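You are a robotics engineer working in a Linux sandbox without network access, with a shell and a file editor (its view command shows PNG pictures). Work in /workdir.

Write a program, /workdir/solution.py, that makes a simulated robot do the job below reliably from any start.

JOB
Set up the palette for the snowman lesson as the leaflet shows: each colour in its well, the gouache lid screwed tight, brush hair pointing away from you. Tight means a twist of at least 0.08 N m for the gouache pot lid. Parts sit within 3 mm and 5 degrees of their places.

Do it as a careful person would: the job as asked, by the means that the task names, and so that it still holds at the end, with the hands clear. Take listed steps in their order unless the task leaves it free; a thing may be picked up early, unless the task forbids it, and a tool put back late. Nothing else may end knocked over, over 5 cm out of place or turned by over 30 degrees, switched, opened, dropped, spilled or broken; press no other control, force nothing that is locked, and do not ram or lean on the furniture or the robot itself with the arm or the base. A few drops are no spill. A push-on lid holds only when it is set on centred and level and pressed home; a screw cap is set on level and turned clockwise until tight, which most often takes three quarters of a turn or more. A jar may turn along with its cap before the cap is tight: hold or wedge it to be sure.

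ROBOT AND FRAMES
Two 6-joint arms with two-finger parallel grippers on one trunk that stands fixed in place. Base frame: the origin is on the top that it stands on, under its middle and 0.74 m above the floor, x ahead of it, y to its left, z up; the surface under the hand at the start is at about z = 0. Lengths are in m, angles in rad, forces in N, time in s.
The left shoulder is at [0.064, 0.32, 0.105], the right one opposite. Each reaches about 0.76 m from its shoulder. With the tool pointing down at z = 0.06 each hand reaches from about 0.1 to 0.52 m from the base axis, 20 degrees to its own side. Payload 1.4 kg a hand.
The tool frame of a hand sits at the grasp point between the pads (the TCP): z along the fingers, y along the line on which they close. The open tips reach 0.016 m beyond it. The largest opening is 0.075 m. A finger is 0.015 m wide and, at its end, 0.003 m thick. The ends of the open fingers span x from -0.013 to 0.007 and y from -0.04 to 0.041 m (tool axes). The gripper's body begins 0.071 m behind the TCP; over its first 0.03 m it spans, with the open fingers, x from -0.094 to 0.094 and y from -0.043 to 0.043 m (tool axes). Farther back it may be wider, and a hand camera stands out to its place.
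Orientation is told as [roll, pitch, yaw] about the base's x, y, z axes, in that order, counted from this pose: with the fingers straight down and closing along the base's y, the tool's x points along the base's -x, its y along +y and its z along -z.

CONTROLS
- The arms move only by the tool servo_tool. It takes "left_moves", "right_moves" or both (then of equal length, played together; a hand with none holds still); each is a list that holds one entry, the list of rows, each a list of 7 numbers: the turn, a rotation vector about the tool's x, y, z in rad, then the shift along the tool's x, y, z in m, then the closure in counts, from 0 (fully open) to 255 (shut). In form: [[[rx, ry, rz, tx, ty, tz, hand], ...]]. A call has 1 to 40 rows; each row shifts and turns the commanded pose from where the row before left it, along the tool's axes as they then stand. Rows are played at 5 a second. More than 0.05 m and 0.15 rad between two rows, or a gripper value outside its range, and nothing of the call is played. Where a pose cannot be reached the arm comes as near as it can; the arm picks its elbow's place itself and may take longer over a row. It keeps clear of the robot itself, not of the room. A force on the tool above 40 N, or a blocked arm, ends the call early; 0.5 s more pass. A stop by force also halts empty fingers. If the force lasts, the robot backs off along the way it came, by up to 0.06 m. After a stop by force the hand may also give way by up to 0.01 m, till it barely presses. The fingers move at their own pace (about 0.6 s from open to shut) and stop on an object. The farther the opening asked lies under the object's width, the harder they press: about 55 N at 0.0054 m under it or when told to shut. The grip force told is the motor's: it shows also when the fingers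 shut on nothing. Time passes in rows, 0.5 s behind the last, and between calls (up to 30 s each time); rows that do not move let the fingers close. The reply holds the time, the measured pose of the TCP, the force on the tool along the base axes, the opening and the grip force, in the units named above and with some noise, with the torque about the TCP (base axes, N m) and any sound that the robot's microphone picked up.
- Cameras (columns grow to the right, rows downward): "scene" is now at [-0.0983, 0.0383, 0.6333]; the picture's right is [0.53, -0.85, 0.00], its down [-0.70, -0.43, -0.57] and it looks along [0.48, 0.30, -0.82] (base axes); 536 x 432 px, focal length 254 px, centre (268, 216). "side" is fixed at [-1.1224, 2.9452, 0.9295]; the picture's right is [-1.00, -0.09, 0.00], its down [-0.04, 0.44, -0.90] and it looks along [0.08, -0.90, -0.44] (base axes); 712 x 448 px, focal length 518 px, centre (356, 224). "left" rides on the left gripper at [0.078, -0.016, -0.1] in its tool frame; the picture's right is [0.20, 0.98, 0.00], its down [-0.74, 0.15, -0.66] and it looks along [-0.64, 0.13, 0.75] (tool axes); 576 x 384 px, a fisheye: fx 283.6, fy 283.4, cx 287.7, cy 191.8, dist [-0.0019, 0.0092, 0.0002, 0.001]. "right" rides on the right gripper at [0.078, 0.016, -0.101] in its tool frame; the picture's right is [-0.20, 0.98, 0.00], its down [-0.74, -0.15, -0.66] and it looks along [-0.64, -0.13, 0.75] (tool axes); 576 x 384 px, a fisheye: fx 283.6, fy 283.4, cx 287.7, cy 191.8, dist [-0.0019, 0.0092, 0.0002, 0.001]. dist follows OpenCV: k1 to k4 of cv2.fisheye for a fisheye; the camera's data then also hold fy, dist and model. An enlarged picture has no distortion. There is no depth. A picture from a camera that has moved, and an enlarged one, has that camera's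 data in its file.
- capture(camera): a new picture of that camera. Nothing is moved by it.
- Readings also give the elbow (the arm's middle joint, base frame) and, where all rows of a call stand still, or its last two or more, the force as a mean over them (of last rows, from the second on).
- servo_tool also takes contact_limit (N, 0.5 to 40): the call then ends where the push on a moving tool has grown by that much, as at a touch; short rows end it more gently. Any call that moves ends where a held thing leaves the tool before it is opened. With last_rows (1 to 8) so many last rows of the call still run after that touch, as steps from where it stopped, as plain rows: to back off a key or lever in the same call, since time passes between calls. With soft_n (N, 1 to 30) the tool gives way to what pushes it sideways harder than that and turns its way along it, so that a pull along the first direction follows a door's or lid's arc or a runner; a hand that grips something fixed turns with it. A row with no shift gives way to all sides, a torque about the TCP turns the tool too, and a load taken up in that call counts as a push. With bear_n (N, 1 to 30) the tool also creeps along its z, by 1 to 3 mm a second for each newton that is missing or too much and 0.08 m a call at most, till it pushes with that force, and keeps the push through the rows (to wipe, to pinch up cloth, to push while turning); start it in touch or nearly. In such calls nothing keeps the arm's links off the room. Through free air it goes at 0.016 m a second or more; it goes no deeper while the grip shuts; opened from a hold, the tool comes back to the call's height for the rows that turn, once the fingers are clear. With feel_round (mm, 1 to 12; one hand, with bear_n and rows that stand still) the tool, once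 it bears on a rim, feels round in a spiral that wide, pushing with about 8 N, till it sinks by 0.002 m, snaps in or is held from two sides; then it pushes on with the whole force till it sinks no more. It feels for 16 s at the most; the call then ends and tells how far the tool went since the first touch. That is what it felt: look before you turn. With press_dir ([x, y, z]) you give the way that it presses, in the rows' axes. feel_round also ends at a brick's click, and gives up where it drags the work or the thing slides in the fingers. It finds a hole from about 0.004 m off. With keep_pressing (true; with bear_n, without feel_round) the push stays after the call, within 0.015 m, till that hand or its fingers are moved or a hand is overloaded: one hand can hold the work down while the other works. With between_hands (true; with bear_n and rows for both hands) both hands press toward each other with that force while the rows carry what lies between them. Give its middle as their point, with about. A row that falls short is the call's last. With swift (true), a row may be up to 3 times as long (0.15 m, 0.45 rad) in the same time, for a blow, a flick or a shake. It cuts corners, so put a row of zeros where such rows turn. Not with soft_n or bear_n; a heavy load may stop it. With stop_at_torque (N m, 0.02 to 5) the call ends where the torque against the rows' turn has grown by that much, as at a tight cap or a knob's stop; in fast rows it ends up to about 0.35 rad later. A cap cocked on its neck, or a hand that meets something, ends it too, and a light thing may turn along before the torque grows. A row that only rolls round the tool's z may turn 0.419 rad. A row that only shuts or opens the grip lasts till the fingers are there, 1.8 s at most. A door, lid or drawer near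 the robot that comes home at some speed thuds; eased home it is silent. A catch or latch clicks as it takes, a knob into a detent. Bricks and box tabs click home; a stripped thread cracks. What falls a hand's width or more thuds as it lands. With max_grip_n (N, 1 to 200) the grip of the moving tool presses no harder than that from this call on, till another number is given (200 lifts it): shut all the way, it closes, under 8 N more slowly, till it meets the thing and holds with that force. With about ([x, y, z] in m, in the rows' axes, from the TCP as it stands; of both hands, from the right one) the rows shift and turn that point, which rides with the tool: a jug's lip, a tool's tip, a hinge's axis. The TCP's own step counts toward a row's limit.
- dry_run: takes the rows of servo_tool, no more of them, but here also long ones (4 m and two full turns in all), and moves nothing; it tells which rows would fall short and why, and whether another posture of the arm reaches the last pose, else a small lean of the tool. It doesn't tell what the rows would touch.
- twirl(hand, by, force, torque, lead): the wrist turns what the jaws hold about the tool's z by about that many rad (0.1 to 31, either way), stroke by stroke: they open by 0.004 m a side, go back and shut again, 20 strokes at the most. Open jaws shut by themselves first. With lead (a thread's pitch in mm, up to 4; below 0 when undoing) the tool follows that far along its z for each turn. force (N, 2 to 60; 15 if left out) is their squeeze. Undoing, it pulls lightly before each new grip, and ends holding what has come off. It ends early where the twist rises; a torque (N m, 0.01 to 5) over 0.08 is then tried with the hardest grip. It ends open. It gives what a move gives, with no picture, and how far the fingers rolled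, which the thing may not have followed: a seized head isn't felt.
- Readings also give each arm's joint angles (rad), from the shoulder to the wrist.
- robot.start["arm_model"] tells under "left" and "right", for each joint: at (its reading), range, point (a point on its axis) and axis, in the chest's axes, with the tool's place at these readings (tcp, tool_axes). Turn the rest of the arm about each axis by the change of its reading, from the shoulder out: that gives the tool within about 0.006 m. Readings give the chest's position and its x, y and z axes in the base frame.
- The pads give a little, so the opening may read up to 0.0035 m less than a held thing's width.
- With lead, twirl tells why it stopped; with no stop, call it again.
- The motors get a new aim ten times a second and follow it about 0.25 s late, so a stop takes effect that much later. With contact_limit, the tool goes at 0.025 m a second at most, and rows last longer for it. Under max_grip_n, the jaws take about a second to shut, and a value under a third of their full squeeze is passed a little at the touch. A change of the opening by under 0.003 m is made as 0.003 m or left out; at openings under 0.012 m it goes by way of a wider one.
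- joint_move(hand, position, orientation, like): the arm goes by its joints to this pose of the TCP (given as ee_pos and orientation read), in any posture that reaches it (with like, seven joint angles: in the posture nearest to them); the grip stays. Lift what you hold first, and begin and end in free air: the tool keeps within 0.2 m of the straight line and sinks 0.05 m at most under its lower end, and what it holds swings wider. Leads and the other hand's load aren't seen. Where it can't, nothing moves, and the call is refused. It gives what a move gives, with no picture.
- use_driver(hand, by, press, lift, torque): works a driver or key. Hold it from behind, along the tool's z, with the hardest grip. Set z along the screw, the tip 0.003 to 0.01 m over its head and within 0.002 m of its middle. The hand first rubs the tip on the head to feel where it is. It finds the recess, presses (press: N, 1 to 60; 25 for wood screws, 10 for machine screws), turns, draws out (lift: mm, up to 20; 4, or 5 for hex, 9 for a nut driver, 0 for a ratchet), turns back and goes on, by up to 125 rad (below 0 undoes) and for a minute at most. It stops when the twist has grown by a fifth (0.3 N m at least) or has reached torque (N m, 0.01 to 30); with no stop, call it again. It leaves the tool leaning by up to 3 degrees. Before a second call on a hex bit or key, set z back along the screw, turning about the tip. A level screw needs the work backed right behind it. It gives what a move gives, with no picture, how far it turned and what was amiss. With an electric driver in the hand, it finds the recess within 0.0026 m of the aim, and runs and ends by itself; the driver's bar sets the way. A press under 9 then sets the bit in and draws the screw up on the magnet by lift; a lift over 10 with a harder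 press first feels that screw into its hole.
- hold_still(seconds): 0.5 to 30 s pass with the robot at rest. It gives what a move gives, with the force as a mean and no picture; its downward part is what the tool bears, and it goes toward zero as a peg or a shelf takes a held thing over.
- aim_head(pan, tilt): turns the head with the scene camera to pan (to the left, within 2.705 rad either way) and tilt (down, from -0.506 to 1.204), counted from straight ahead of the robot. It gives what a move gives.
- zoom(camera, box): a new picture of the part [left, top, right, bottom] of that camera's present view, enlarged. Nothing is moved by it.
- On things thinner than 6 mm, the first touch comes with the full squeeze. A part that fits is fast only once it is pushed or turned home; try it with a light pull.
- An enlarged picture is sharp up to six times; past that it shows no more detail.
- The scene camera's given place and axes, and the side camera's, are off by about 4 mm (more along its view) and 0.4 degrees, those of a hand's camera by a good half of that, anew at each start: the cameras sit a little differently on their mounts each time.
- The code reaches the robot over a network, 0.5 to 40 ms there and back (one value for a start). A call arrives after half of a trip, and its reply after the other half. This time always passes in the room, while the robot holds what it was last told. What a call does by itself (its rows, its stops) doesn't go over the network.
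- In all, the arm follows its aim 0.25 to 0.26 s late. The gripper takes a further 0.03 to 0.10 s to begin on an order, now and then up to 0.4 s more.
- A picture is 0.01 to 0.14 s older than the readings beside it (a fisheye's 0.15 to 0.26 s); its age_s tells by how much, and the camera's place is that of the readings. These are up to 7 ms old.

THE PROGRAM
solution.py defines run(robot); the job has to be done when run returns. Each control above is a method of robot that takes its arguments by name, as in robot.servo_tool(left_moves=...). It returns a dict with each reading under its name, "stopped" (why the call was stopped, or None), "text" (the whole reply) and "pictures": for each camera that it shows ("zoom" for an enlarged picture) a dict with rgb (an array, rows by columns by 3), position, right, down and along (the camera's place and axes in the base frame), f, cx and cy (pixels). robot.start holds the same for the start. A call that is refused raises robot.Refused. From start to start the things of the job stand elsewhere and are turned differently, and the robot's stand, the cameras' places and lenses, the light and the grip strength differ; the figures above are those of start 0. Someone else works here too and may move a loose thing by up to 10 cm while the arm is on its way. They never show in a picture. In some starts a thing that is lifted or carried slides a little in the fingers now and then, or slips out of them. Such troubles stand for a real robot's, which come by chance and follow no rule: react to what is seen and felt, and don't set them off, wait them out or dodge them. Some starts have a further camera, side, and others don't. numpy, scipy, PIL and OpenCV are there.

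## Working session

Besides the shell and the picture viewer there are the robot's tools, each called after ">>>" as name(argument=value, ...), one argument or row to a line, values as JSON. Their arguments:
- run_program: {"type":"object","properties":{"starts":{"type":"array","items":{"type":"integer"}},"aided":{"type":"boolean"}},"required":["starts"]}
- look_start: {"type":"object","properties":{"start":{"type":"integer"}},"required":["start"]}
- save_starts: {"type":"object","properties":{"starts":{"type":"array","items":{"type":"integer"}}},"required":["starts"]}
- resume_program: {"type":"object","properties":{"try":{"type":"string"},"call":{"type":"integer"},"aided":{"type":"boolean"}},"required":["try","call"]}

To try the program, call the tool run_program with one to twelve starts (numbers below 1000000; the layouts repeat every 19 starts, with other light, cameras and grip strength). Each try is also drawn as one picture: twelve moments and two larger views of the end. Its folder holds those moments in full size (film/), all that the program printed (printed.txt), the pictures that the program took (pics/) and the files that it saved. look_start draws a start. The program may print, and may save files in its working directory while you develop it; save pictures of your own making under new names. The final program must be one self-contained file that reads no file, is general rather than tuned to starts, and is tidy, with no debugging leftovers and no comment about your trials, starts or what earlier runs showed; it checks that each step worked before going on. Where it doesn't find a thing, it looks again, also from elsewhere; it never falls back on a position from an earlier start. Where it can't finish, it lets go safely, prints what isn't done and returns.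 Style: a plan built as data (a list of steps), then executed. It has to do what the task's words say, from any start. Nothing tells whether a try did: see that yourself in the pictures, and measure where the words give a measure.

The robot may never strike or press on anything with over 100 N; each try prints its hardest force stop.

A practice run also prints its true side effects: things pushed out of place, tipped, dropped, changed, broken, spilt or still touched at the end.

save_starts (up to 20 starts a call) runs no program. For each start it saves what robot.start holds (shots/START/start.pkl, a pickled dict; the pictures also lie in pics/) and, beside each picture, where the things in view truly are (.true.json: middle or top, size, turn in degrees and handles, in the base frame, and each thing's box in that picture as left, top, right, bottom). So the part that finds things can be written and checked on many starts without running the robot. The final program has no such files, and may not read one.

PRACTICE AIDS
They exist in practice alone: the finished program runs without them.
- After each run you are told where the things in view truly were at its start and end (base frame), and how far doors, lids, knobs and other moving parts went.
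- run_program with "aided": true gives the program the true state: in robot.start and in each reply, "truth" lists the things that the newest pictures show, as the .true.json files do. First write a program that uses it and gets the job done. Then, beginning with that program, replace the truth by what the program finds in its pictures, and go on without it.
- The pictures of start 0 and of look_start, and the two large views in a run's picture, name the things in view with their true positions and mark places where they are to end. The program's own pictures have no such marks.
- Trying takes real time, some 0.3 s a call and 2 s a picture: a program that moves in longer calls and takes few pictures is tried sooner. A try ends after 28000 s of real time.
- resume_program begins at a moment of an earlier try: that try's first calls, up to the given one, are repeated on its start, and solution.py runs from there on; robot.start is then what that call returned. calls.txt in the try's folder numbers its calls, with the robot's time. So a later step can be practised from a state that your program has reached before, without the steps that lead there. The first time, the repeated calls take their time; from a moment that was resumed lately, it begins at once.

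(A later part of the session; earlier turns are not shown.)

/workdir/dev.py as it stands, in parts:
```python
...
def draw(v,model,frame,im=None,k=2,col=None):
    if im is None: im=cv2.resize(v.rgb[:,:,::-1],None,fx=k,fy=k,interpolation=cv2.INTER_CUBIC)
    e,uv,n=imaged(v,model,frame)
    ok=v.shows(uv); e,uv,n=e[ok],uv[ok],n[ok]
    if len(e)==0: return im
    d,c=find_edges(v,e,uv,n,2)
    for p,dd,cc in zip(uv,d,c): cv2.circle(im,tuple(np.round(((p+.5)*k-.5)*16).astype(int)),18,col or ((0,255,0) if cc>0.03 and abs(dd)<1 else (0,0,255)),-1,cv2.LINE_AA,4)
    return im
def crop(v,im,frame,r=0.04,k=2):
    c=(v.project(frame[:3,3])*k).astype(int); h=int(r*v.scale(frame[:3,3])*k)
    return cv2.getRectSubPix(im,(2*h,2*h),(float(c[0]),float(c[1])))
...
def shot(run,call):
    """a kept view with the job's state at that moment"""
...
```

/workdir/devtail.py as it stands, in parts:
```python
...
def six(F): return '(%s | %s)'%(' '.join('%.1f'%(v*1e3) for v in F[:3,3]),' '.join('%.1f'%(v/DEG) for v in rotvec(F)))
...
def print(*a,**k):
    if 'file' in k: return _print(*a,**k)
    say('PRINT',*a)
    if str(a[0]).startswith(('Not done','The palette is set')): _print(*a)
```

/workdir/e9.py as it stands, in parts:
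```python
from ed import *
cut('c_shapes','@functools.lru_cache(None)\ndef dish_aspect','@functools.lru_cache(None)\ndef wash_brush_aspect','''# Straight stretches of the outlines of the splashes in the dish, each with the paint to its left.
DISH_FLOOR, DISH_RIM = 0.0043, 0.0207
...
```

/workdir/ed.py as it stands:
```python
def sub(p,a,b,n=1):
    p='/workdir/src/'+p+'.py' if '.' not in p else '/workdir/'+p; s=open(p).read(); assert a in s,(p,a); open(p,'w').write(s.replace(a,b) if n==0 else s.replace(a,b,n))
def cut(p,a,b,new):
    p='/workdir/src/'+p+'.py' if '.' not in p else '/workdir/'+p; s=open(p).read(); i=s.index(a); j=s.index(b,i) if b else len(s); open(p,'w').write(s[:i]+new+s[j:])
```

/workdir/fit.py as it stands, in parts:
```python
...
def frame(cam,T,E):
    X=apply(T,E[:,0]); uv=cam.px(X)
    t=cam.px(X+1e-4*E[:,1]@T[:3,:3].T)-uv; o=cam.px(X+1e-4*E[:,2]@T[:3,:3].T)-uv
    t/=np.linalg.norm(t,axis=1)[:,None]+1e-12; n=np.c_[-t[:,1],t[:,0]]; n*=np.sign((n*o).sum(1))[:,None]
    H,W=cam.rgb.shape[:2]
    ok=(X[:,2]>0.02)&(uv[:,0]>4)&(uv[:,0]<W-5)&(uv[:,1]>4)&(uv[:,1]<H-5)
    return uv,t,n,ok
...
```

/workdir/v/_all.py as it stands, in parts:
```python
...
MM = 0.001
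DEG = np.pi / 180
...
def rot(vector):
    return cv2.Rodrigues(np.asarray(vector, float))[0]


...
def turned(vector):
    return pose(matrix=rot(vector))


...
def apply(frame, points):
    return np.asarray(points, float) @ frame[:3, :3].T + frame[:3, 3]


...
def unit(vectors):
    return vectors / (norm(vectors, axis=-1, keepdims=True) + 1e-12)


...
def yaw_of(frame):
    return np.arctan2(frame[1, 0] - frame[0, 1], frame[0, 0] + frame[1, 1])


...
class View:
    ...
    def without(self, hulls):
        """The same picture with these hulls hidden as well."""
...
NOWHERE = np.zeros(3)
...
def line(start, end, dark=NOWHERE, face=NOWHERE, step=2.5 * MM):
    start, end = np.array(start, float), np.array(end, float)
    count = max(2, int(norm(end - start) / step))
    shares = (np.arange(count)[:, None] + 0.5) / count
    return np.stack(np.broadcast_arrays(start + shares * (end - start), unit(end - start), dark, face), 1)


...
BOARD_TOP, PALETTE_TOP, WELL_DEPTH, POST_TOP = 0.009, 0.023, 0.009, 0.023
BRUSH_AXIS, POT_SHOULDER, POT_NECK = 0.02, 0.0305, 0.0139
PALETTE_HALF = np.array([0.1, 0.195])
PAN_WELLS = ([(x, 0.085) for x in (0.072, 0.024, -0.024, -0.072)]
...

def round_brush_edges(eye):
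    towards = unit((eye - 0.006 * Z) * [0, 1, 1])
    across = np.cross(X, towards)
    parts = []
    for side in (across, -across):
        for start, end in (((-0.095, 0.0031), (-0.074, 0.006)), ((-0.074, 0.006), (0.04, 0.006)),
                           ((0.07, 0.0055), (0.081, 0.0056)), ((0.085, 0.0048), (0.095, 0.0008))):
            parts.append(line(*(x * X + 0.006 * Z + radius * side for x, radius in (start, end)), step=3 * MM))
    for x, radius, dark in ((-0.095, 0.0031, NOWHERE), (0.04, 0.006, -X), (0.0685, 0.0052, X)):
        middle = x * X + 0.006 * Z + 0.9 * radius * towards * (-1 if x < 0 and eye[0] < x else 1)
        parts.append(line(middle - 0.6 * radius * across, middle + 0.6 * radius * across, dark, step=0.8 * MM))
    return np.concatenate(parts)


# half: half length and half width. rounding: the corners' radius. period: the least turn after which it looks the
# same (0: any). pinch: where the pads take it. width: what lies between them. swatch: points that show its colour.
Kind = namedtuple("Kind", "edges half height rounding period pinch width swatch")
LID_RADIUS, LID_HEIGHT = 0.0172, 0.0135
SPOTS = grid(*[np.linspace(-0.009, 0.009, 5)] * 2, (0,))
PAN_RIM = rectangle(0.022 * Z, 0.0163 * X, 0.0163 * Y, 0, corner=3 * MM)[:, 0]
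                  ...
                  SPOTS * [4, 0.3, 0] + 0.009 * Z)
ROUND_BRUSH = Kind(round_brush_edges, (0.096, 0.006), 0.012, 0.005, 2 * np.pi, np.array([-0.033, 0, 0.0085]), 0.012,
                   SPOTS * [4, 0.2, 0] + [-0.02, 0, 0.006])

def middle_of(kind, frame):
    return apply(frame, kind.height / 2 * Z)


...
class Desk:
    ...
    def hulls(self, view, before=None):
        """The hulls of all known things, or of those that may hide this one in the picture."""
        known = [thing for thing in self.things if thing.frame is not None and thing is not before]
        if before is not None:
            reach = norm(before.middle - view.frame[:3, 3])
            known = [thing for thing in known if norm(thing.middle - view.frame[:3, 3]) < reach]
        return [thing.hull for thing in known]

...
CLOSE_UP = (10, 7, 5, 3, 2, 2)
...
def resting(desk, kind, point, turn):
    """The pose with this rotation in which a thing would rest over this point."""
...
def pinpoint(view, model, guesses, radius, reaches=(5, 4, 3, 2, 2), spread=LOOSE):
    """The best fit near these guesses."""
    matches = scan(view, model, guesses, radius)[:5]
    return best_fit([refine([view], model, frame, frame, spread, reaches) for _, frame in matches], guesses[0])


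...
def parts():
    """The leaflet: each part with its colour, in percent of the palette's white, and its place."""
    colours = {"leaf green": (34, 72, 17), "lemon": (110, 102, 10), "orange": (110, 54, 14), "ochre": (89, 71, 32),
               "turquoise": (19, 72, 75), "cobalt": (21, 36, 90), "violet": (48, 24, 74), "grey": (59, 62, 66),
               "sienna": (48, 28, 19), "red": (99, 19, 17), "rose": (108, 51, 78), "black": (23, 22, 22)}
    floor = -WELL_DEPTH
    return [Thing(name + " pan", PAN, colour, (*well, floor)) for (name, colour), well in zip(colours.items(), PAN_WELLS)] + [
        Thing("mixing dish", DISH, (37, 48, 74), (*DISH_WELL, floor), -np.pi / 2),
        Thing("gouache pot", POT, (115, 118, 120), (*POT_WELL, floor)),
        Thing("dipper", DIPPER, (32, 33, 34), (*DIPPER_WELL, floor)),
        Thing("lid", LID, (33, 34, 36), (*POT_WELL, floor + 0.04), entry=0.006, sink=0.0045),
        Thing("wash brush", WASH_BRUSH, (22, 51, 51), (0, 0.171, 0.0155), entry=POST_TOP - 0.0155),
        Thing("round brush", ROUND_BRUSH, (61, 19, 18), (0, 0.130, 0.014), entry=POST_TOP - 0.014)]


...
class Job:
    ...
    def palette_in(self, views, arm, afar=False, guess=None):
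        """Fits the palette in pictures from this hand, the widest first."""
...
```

```bash
cd /workdir && export OMP_NUM_THREADS=1 && cat > e10.py <<'E'
from ed import *
cut('c_shapes','def round_brush_edges','# half: half length','''def round_brush_edges(eye):
    axis = HANDLE_RADIUS * Z
    towards = unit((eye - axis) * [0, 1, 1])
    across = np.cross(X, towards)
    parts = []
    for side in (across, -across):
        for start, end in (((-0.095, 0.0027), (-0.072, HANDLE_RADIUS)), ((-0.072, HANDLE_RADIUS), (0.038, HANDLE_RADIUS)),
                           ((0.069, 0.0049), (0.079, 0.005)), ((0.084, 0.0041), (0.094, 0.0008))):
            parts.append(line(*(x * X + axis + radius * side for x, radius in (start, end)), step=3 * MM))
    for x, radius, dark in ((-0.0955, 0.0027, NOWHERE), (0.039, HANDLE_RADIUS, -X), (0.0668, 0.0048, X)):
        middle = x * X + axis + 0.9 * radius * towards * (-1 if x < 0 and eye[0] < x else 1)
        parts.append(line(middle - 0.6 * radius * across, middle + 0.6 * radius * across, dark, step=0.6 * MM))
    return np.concatenate(parts)


''')
sub('c_shapes','LID_RADIUS, LID_HEIGHT = 0.0172, 0.0135\n','')
sub('c_shapes','PALETTE_HALF =','LID_RADIUS, LID_HEIGHT, HANDLE_RADIUS = 0.0172, 0.0135, 0.0054\nPALETTE_HALF =')
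cut('c_shapes','ROUND_BRUSH = Kind','\n\ndef middle_of','''ROUND_BRUSH = Kind(round_brush_edges, (0.096, HANDLE_RADIUS), 2 * HANDLE_RADIUS, 0.005, 2 * np.pi,
                   np.array([-0.033, 0, 0.008]), 2 * HANDLE_RADIUS, SPOTS * [4, 0.2, 0] + [-0.02, 0, HANDLE_RADIUS])
''')
sub('i_job','(0, 0.130, 0.014), entry=POST_TOP - 0.014)','(0, 0.130, 0.0146), entry=POST_TOP - 0.0146)')
E
python e10.py; cat > t55.py <<'E'
from h import *
name=sys.argv[1]; ims=[]
for run in sys.argv[2:]:
    for l in open('runs/%s/trace.txt'%run):
        if 'examine '+name in l or 'CONFIRMED '+name in l:
            c=int(l.split()[0][1:]); v,job=shot(run,c); t=job.things[name]; arm=job.arms['right' in glob.glob('runs/%s/views/%04d_*'%(run,c))[0]]
            P=job.palette_in([v],arm) 
            if 'CONF' in l: G=P.frame@t.home
            else: G=resting(job.desk,t.kind,t.middle,rot(yaw_of(t.frame)*Z))
            if 'CONF' not in l and abs(apply(inv(job.desk.palette),t.middle)[1]-t.home[1,3])<.01: G=P.frame@t.home
            v=v.without(job.desk.hulls(v,t))
            f=pinpoint(v,t.kind.edges,[G@turned(y*Z) for y in np.arange(-6,7,3)*DEG],.025,CLOSE_UP)
            g=pinpoint(v,t.kind.edges,[G@turned(y*Z) for y in np.arange(-6,7,3)*DEG],.025,CLOSE_UP,[.03,.03,.0003,.003,.003,.3])
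            print(run,c,l.split()[3][:5],'z %.1f'%(G[2,3]*1e3),'pal %.2f'%P.score,'free %.2f'%f.score,six(inv(G)@f.frame),'tight %.2f'%g.score,six(inv(G)@g.frame),(apply(inv(G),v.frame[:3,3])*1e3).round())
            o=draw(v,t.kind.edges,g.frame); ims.append(cv2.resize(crop(v,o,g.frame,.12),(500,500)))
ims+=[ims[0]*0]*(-len(ims)%4); cv2.imwrite('v/a.png',np.concatenate([np.concatenate(ims[i:i+4],1) for i in range(0,min(len(ims),12),4)]))
E
python t55.py "wash brush" 019_start2 019_start4 019_start7 019_start12;python t55.py "round brush" 019_start2 019_start4 019_start7 019_start12
```

```text
019_start2 181 exami z 24.5 pal 0.95 free 0.87 (0.7 0.1 -2.0 | -0.2 -1.4 -0.5) tight 0.85 (-0.5 0.4 0.0 | -0.0 -0.0 -0.6) [-138.   14.  139.]
019_start2 198 CONFI z 39.1 pal 0.92 free 0.77 (-0.0 -0.1 -1.1 | -3.3 -0.7 -0.0) tight 0.72 (-0.6 0.6 -0.0 | -0.0 -0.0 0.0) [-134.   15.  132.]
019_start4 170 exami z 24.5 pal 0.94 free 0.93 (-2.5 -2.6 0.5 | 0.3 -1.8 -0.6) tight 0.84 (-1.2 -2.4 0.1 | 0.0 -0.0 -0.4) [-111.   -8.  158.]
019_start4 187 CONFI z 38.5 pal 0.99 free 0.92 (0.1 0.1 -1.3 | -0.5 -1.6 0.1) tight 0.90 (-0.3 -0.1 0.1 | 0.0 -0.0 0.3) [-113.  -18.  144.]
019_start7 337 exami z 24.5 pal 0.83 free 0.90 (-2.1 -3.0 0.4 | -0.6 -0.8 -0.4) tight 0.76 (-2.7 -2.9 0.1 | 0.0 -0.1 -0.3) [-175.   -9.  100.]
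019_start7 354 CONFI z 38.6 pal 0.78 free 0.79 (3.2 -0.1 0.1 | 1.0 -0.3 -0.2) tight 0.77 (2.8 -0.2 0.0 | 0.0 -0.0 -0.2) [-159.  -13.   60.]
019_start12 1080 exami z 24.5 pal 0.64 free 0.90 (-0.4 0.2 -1.7 | -0.4 -1.7 -0.4) tight 0.85 (-1.4 0.6 0.1 | -0.0 -0.1 -0.6) [-133.   18.  137.]
019_start12 1097 NOT z 39.6 pal 0.95 free 0.80 (3.3 -0.9 -2.4 | -3.8 -0.6 -0.4) tight 0.71 (-0.2 0.1 0.0 | -0.0 -0.0 -0.4) [-130.   21.  123.]
019_start12 1100 exami z 39.1 pal 0.96 free 0.92 (1.3 -0.0 -0.7 | -0.4 -0.0 -0.4) tight 0.86 (-0.1 0.2 0.1 | -0.0 -0.0 -0.3) [-110.    9.  123.]
019_start12 1117 NOT z 39.5 pal 0.92 free 0.79 (-9.0 -0.2 -2.1 | -2.9 -0.7 0.1) tight 0.72 (-11.8 0.9 0.0 | -0.0 -0.0 0.2) [-133.   24.  121.]
019_start12 1121 exami z 38.5 pal 0.92 free 0.81 (-9.6 1.0 -3.5 | -1.3 -2.3 -0.8) tight 0.72 (-10.4 0.4 -0.1 | -0.0 0.0 -0.4) [-122.  -18.  126.]
019_start12 1140 NOT z 39.1 pal 0.94 free 0.82 (12.7 0.5 -2.1 | 2.5 -3.3 -1.2) tight 0.67 (11.5 -0.0 -0.0 | 0.0 -0.0 -0.9) [-109.  -18.  119.]
019_start12 1158 exami z 39.4 pal 0.95 free 0.88 (15.1 -0.5 1.1 | 0.1 1.1 -0.6) tight 0.86 (15.0 -0.5 0.0 | 0.0 0.0 -0.6) [-73.   0. 137.]
019_start12 1175 NOT z 38.8 pal 0.95 free 0.81 (-11.3 -0.1 -0.8 | 0.5 -0.2 0.7) tight 0.80 (-11.4 -0.2 -0.1 | 0.0 0.0 0.7) [-110.  -15.  147.]
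019_start12 1178 NOT z 39.0 pal 0.94 free 0.88 (-11.4 0.0 -0.2 | 0.2 0.3 0.9) tight 0.87 (-11.5 -0.0 -0.1 | 0.0 0.1 0.9) [-115.   -6.  135.]
019_start12 1179 exami z 38.9 pal 0.94 free 0.88 (-11.3 0.0 0.3 | 0.6 1.2 1.0) tight 0.85 (-11.2 -0.1 -0.1 | -0.0 0.0 1.0) [-114.   -6.  135.]
019_start12 1187 NOT z 38.4 pal 0.95 free 0.85 (-11.1 1.5 -2.9 | 1.3 -1.7 -0.8) tight 0.78 (-11.7 0.8 -0.1 | 0.0 0.0 -0.5) [-123.  -21.  131.]
019_start12 1188 exami z 38.3 pal 0.95 free 0.85 (-11.1 1.6 -2.9 | 1.1 -1.8 -0.8) tight 0.78 (-11.7 0.9 -0.1 | 0.0 0.0 -0.4) [-123.  -21.  131.]
019_start12 1211 exami z 38.3 pal 0.94 free 0.85 (-11.5 1.2 0.7 | 0.6 1.6 0.0) tight 0.82 (-11.4 1.1 -0.1 | 0.0 0.0 0.1) [-112.    3.  136.]
019_start12 1233 NOT z 38.3 pal 0.96 free 0.84 (8.5 0.7 -1.6 | -0.7 -1.7 -0.8) tight 0.82 (8.4 0.4 0.0 | 0.0 -0.0 -0.5) [-98. -19. 140.]
019_start12 1236 exami z 39.0 pal 0.95 free 0.85 (8.5 0.4 0.8 | -0.4 0.8 -0.1) tight 0.84 (8.4 0.3 -0.0 | 0.0 -0.0 -0.4) [-82.  -8. 130.]
019_start12 1244 exami z 38.7 pal 0.96 free 0.87 (8.3 0.6 1.4 | -0.3 1.2 -0.1) tight 0.85 (8.4 0.7 0.1 | -0.0 -0.0 -0.3) [-85.  -4. 142.]
019_start12 1261 NOT z 38.8 pal 0.95 free 0.83 (-8.3 -0.1 -0.8 | 0.5 0.0 0.0) tight 0.82 (-8.4 -0.2 -0.0 | 0.0 0.0 0.1) [-112.  -14.  144.]
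019_start12 1279 NOT z 38.4 pal 0.94 free 0.84 (-8.5 -0.0 0.1 | 0.5 0.7 0.2) tight 0.83 (-8.6 -0.1 -0.1 | 0.0 0.1 0.2) [-111.   -4.  134.]
019_start12 1280 exami z 38.6 pal 0.94 free 0.87 (-8.5 -0.1 0.5 | 0.3 1.3 0.3) tight 0.85 (-8.4 -0.1 -0.1 | 0.0 0.0 0.3) [-111.   -4.  134.]
019_start12 1282 NOT z 38.2 pal 0.84 free 0.81 (-9.6 -0.3 -0.0 | -0.0 -0.1 0.2) tight 0.81 (-9.8 -0.3 0.0 | 0.0 -0.0 0.2) [-177.  -18.   90.]
019_start12 1283 exami z 38.5 pal 0.85 free 0.83 (-9.4 -0.3 -0.2 | -0.6 -0.2 0.1) tight 0.83 (-9.8 -0.3 0.0 | -0.0 -0.0 0.2) [-177.  -18.   90.]
019_start12 1300 CONFI z 39.0 pal 0.83 free 0.85 (1.4 1.4 -3.1 | 2.8 -1.6 -0.1) tight 0.82 (-3.3 0.1 0.0 | 0.0 -0.0 0.3) [-169.  -15.   81.]
019_start2 200 exami z 23.6 pal 0.98 free 0.84 (0.3 1.6 -0.7 | 0.4 -1.3 -0.6) tight 0.82 (1.2 1.6 -0.1 | 0.0 0.0 -0.8) [-141.   14.  137.]
019_start2 221 NOT z 38.5 pal 0.92 free 0.84 (-2.0 -0.4 -0.7 | 0.1 -1.1 0.2) tight 0.81 (-2.7 -0.2 0.1 | -0.0 -0.1 0.1) [-133.   19.  125.]
019_start2 225 exami z 36.7 pal 0.96 free 0.91 (-2.9 -0.3 1.6 | -0.4 0.5 0.0) tight 0.85 (-2.9 -0.1 0.1 | 0.0 -0.0 -0.0) [-87. -18. 138.]
019_start2 246 NOT z 37.4 pal 0.96 free 0.94 (-5.8 -0.6 1.7 | -0.4 0.6 0.0) tight 0.91 (-5.7 -0.3 0.1 | 0.0 -0.0 -0.0) [-96. -18. 143.]
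019_start2 264 exami z 37.7 pal 0.96 free 0.81 (-2.8 -0.2 -1.2 | -1.1 0.1 0.0) tight 0.82 (-5.5 -0.3 0.1 | 0.0 -0.0 -0.0) [-105.  -15.  140.]
019_start2 296 exami z 9.0 pal 0.85 free 0.74 (-18.1 -1.8 1.4 | 0.8 -5.7 -0.4) tight 0.71 (-19.8 -2.0 0.0 | -0.0 -0.0 -1.1) [-123.   16.  151.]
019_start2 314 exami z 9.0 pal 0.92 free 0.73 (-15.8 -1.3 0.8 | -0.5 -4.0 -1.1) tight 0.72 (-19.9 -1.2 -0.0 | -0.0 -0.0 -1.5) [-127.   13.  150.]
019_start2 335 exami z 9.0 pal 0.90 free 0.75 (-18.1 -1.4 1.9 | 1.2 -4.4 -0.0) tight 0.72 (-16.3 -1.8 -0.0 | 0.0 -0.0 -0.6) [-141.   17.  154.]
019_start2 353 exami z 9.0 pal 0.90 free 0.74 (-17.4 -1.5 1.7 | 1.1 -5.0 -0.5) tight 0.70 (-18.3 -1.8 -0.0 | 0.0 -0.0 -1.1) [-124.   15.  152.]
019_start2 371 exami z 9.0 pal 0.91 free 0.71 (-7.0 -2.4 -1.7 | -0.6 0.1 -0.7) tight 0.66 (-8.0 -2.2 -0.1 | 0.0 0.0 -0.7) [-168.   15.  134.]
019_start4 189 exami z 23.6 pal 0.92 free 0.84 (7.3 2.6 1.5 | 0.0 -0.5 -2.0) tight 0.80 (11.6 3.0 0.0 | -0.0 -0.0 -1.5) [-173.  -18.  113.]
019_start4 245 exami z 9.0 pal 1.00 free 0.93 (0.9 -0.1 3.4 | -0.4 0.5 0.9) tight 0.85 (3.9 0.4 0.0 | -0.0 -0.0 0.7) [-110.  -18.  173.]
019_start7 357 exami z 23.6 pal 0.98 free 0.89 (2.0 5.1 -0.9 | -0.4 -0.2 -1.5) tight 0.88 (1.7 5.2 -0.1 | -0.0 0.0 -1.5) [-122.   14.  152.]
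019_start7 376 exami z 9.0 pal 0.84 free 0.89 (1.4 -0.0 2.2 | 1.5 0.2 1.1) tight 0.81 (3.6 0.1 0.0 | 0.0 -0.0 1.1) [-110.  -16.  166.]
019_start12 1303 exami z 23.6 pal 0.59 free 0.84 (1.9 3.2 -0.5 | 0.2 -1.2 -0.5) tight 0.80 (1.3 3.3 0.1 | -0.0 -0.1 -0.5) [-134.   20.  137.]
019_start12 1335 exami z 9.0 pal 0.97 free 0.57 (-28.6 -0.9 -1.7 | -0.1 1.9 -1.0) tight 0.55 (-28.4 -0.7 -0.0 | -0.0 0.0 -0.7) [-109.   20.  167.]
019_start12 1353 exami z 9.0 pal 0.98 free 0.58 (-29.4 -1.1 -1.7 | 0.1 1.3 -1.4) tight 0.56 (-29.2 -0.9 -0.0 | 0.0 0.0 -1.2) [-111.   18.  164.]
019_start12 1371 exami z 9.0 pal 0.97 free 0.57 (-28.2 -1.0 -2.3 | -0.0 1.3 -0.8) tight 0.56 (-30.1 -0.7 -0.0 | -0.0 -0.0 -0.7) [-108.   18.  165.]
019_start12 2213 exami z 9.0 pal 0.96 free 0.66 (-29.4 -0.8 -4.0 | 0.0 5.4 -1.4) tight 0.57 (-28.7 -0.4 -0.0 | -0.0 0.0 -0.7) [-109.   21.  166.]
019_start12 2231 exami z 9.0 pal 0.95 free 0.74 (0.8 2.4 0.8 | -0.2 -1.6 0.4) tight 0.73 (0.3 2.5 0.0 | -0.0 0.0 0.6) [ 86. -19. 154.]
019_start12 2249 exami z 9.0 pal 0.97 free 0.56 (-29.4 -0.8 -1.4 | -0.0 0.6 -1.2) tight 0.56 (-29.2 -0.7 -0.0 | -0.0 0.0 -1.2) [-111.   20.  163.]
019_start12 2267 exami z 9.0 pal 0.97 free 0.59 (-31.3 -0.9 -1.5 | 0.0 1.2 -0.8) tight 0.57 (-31.3 -0.8 -0.0 | 0.0 0.0 -0.7) [-109.   18.  164.]
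```

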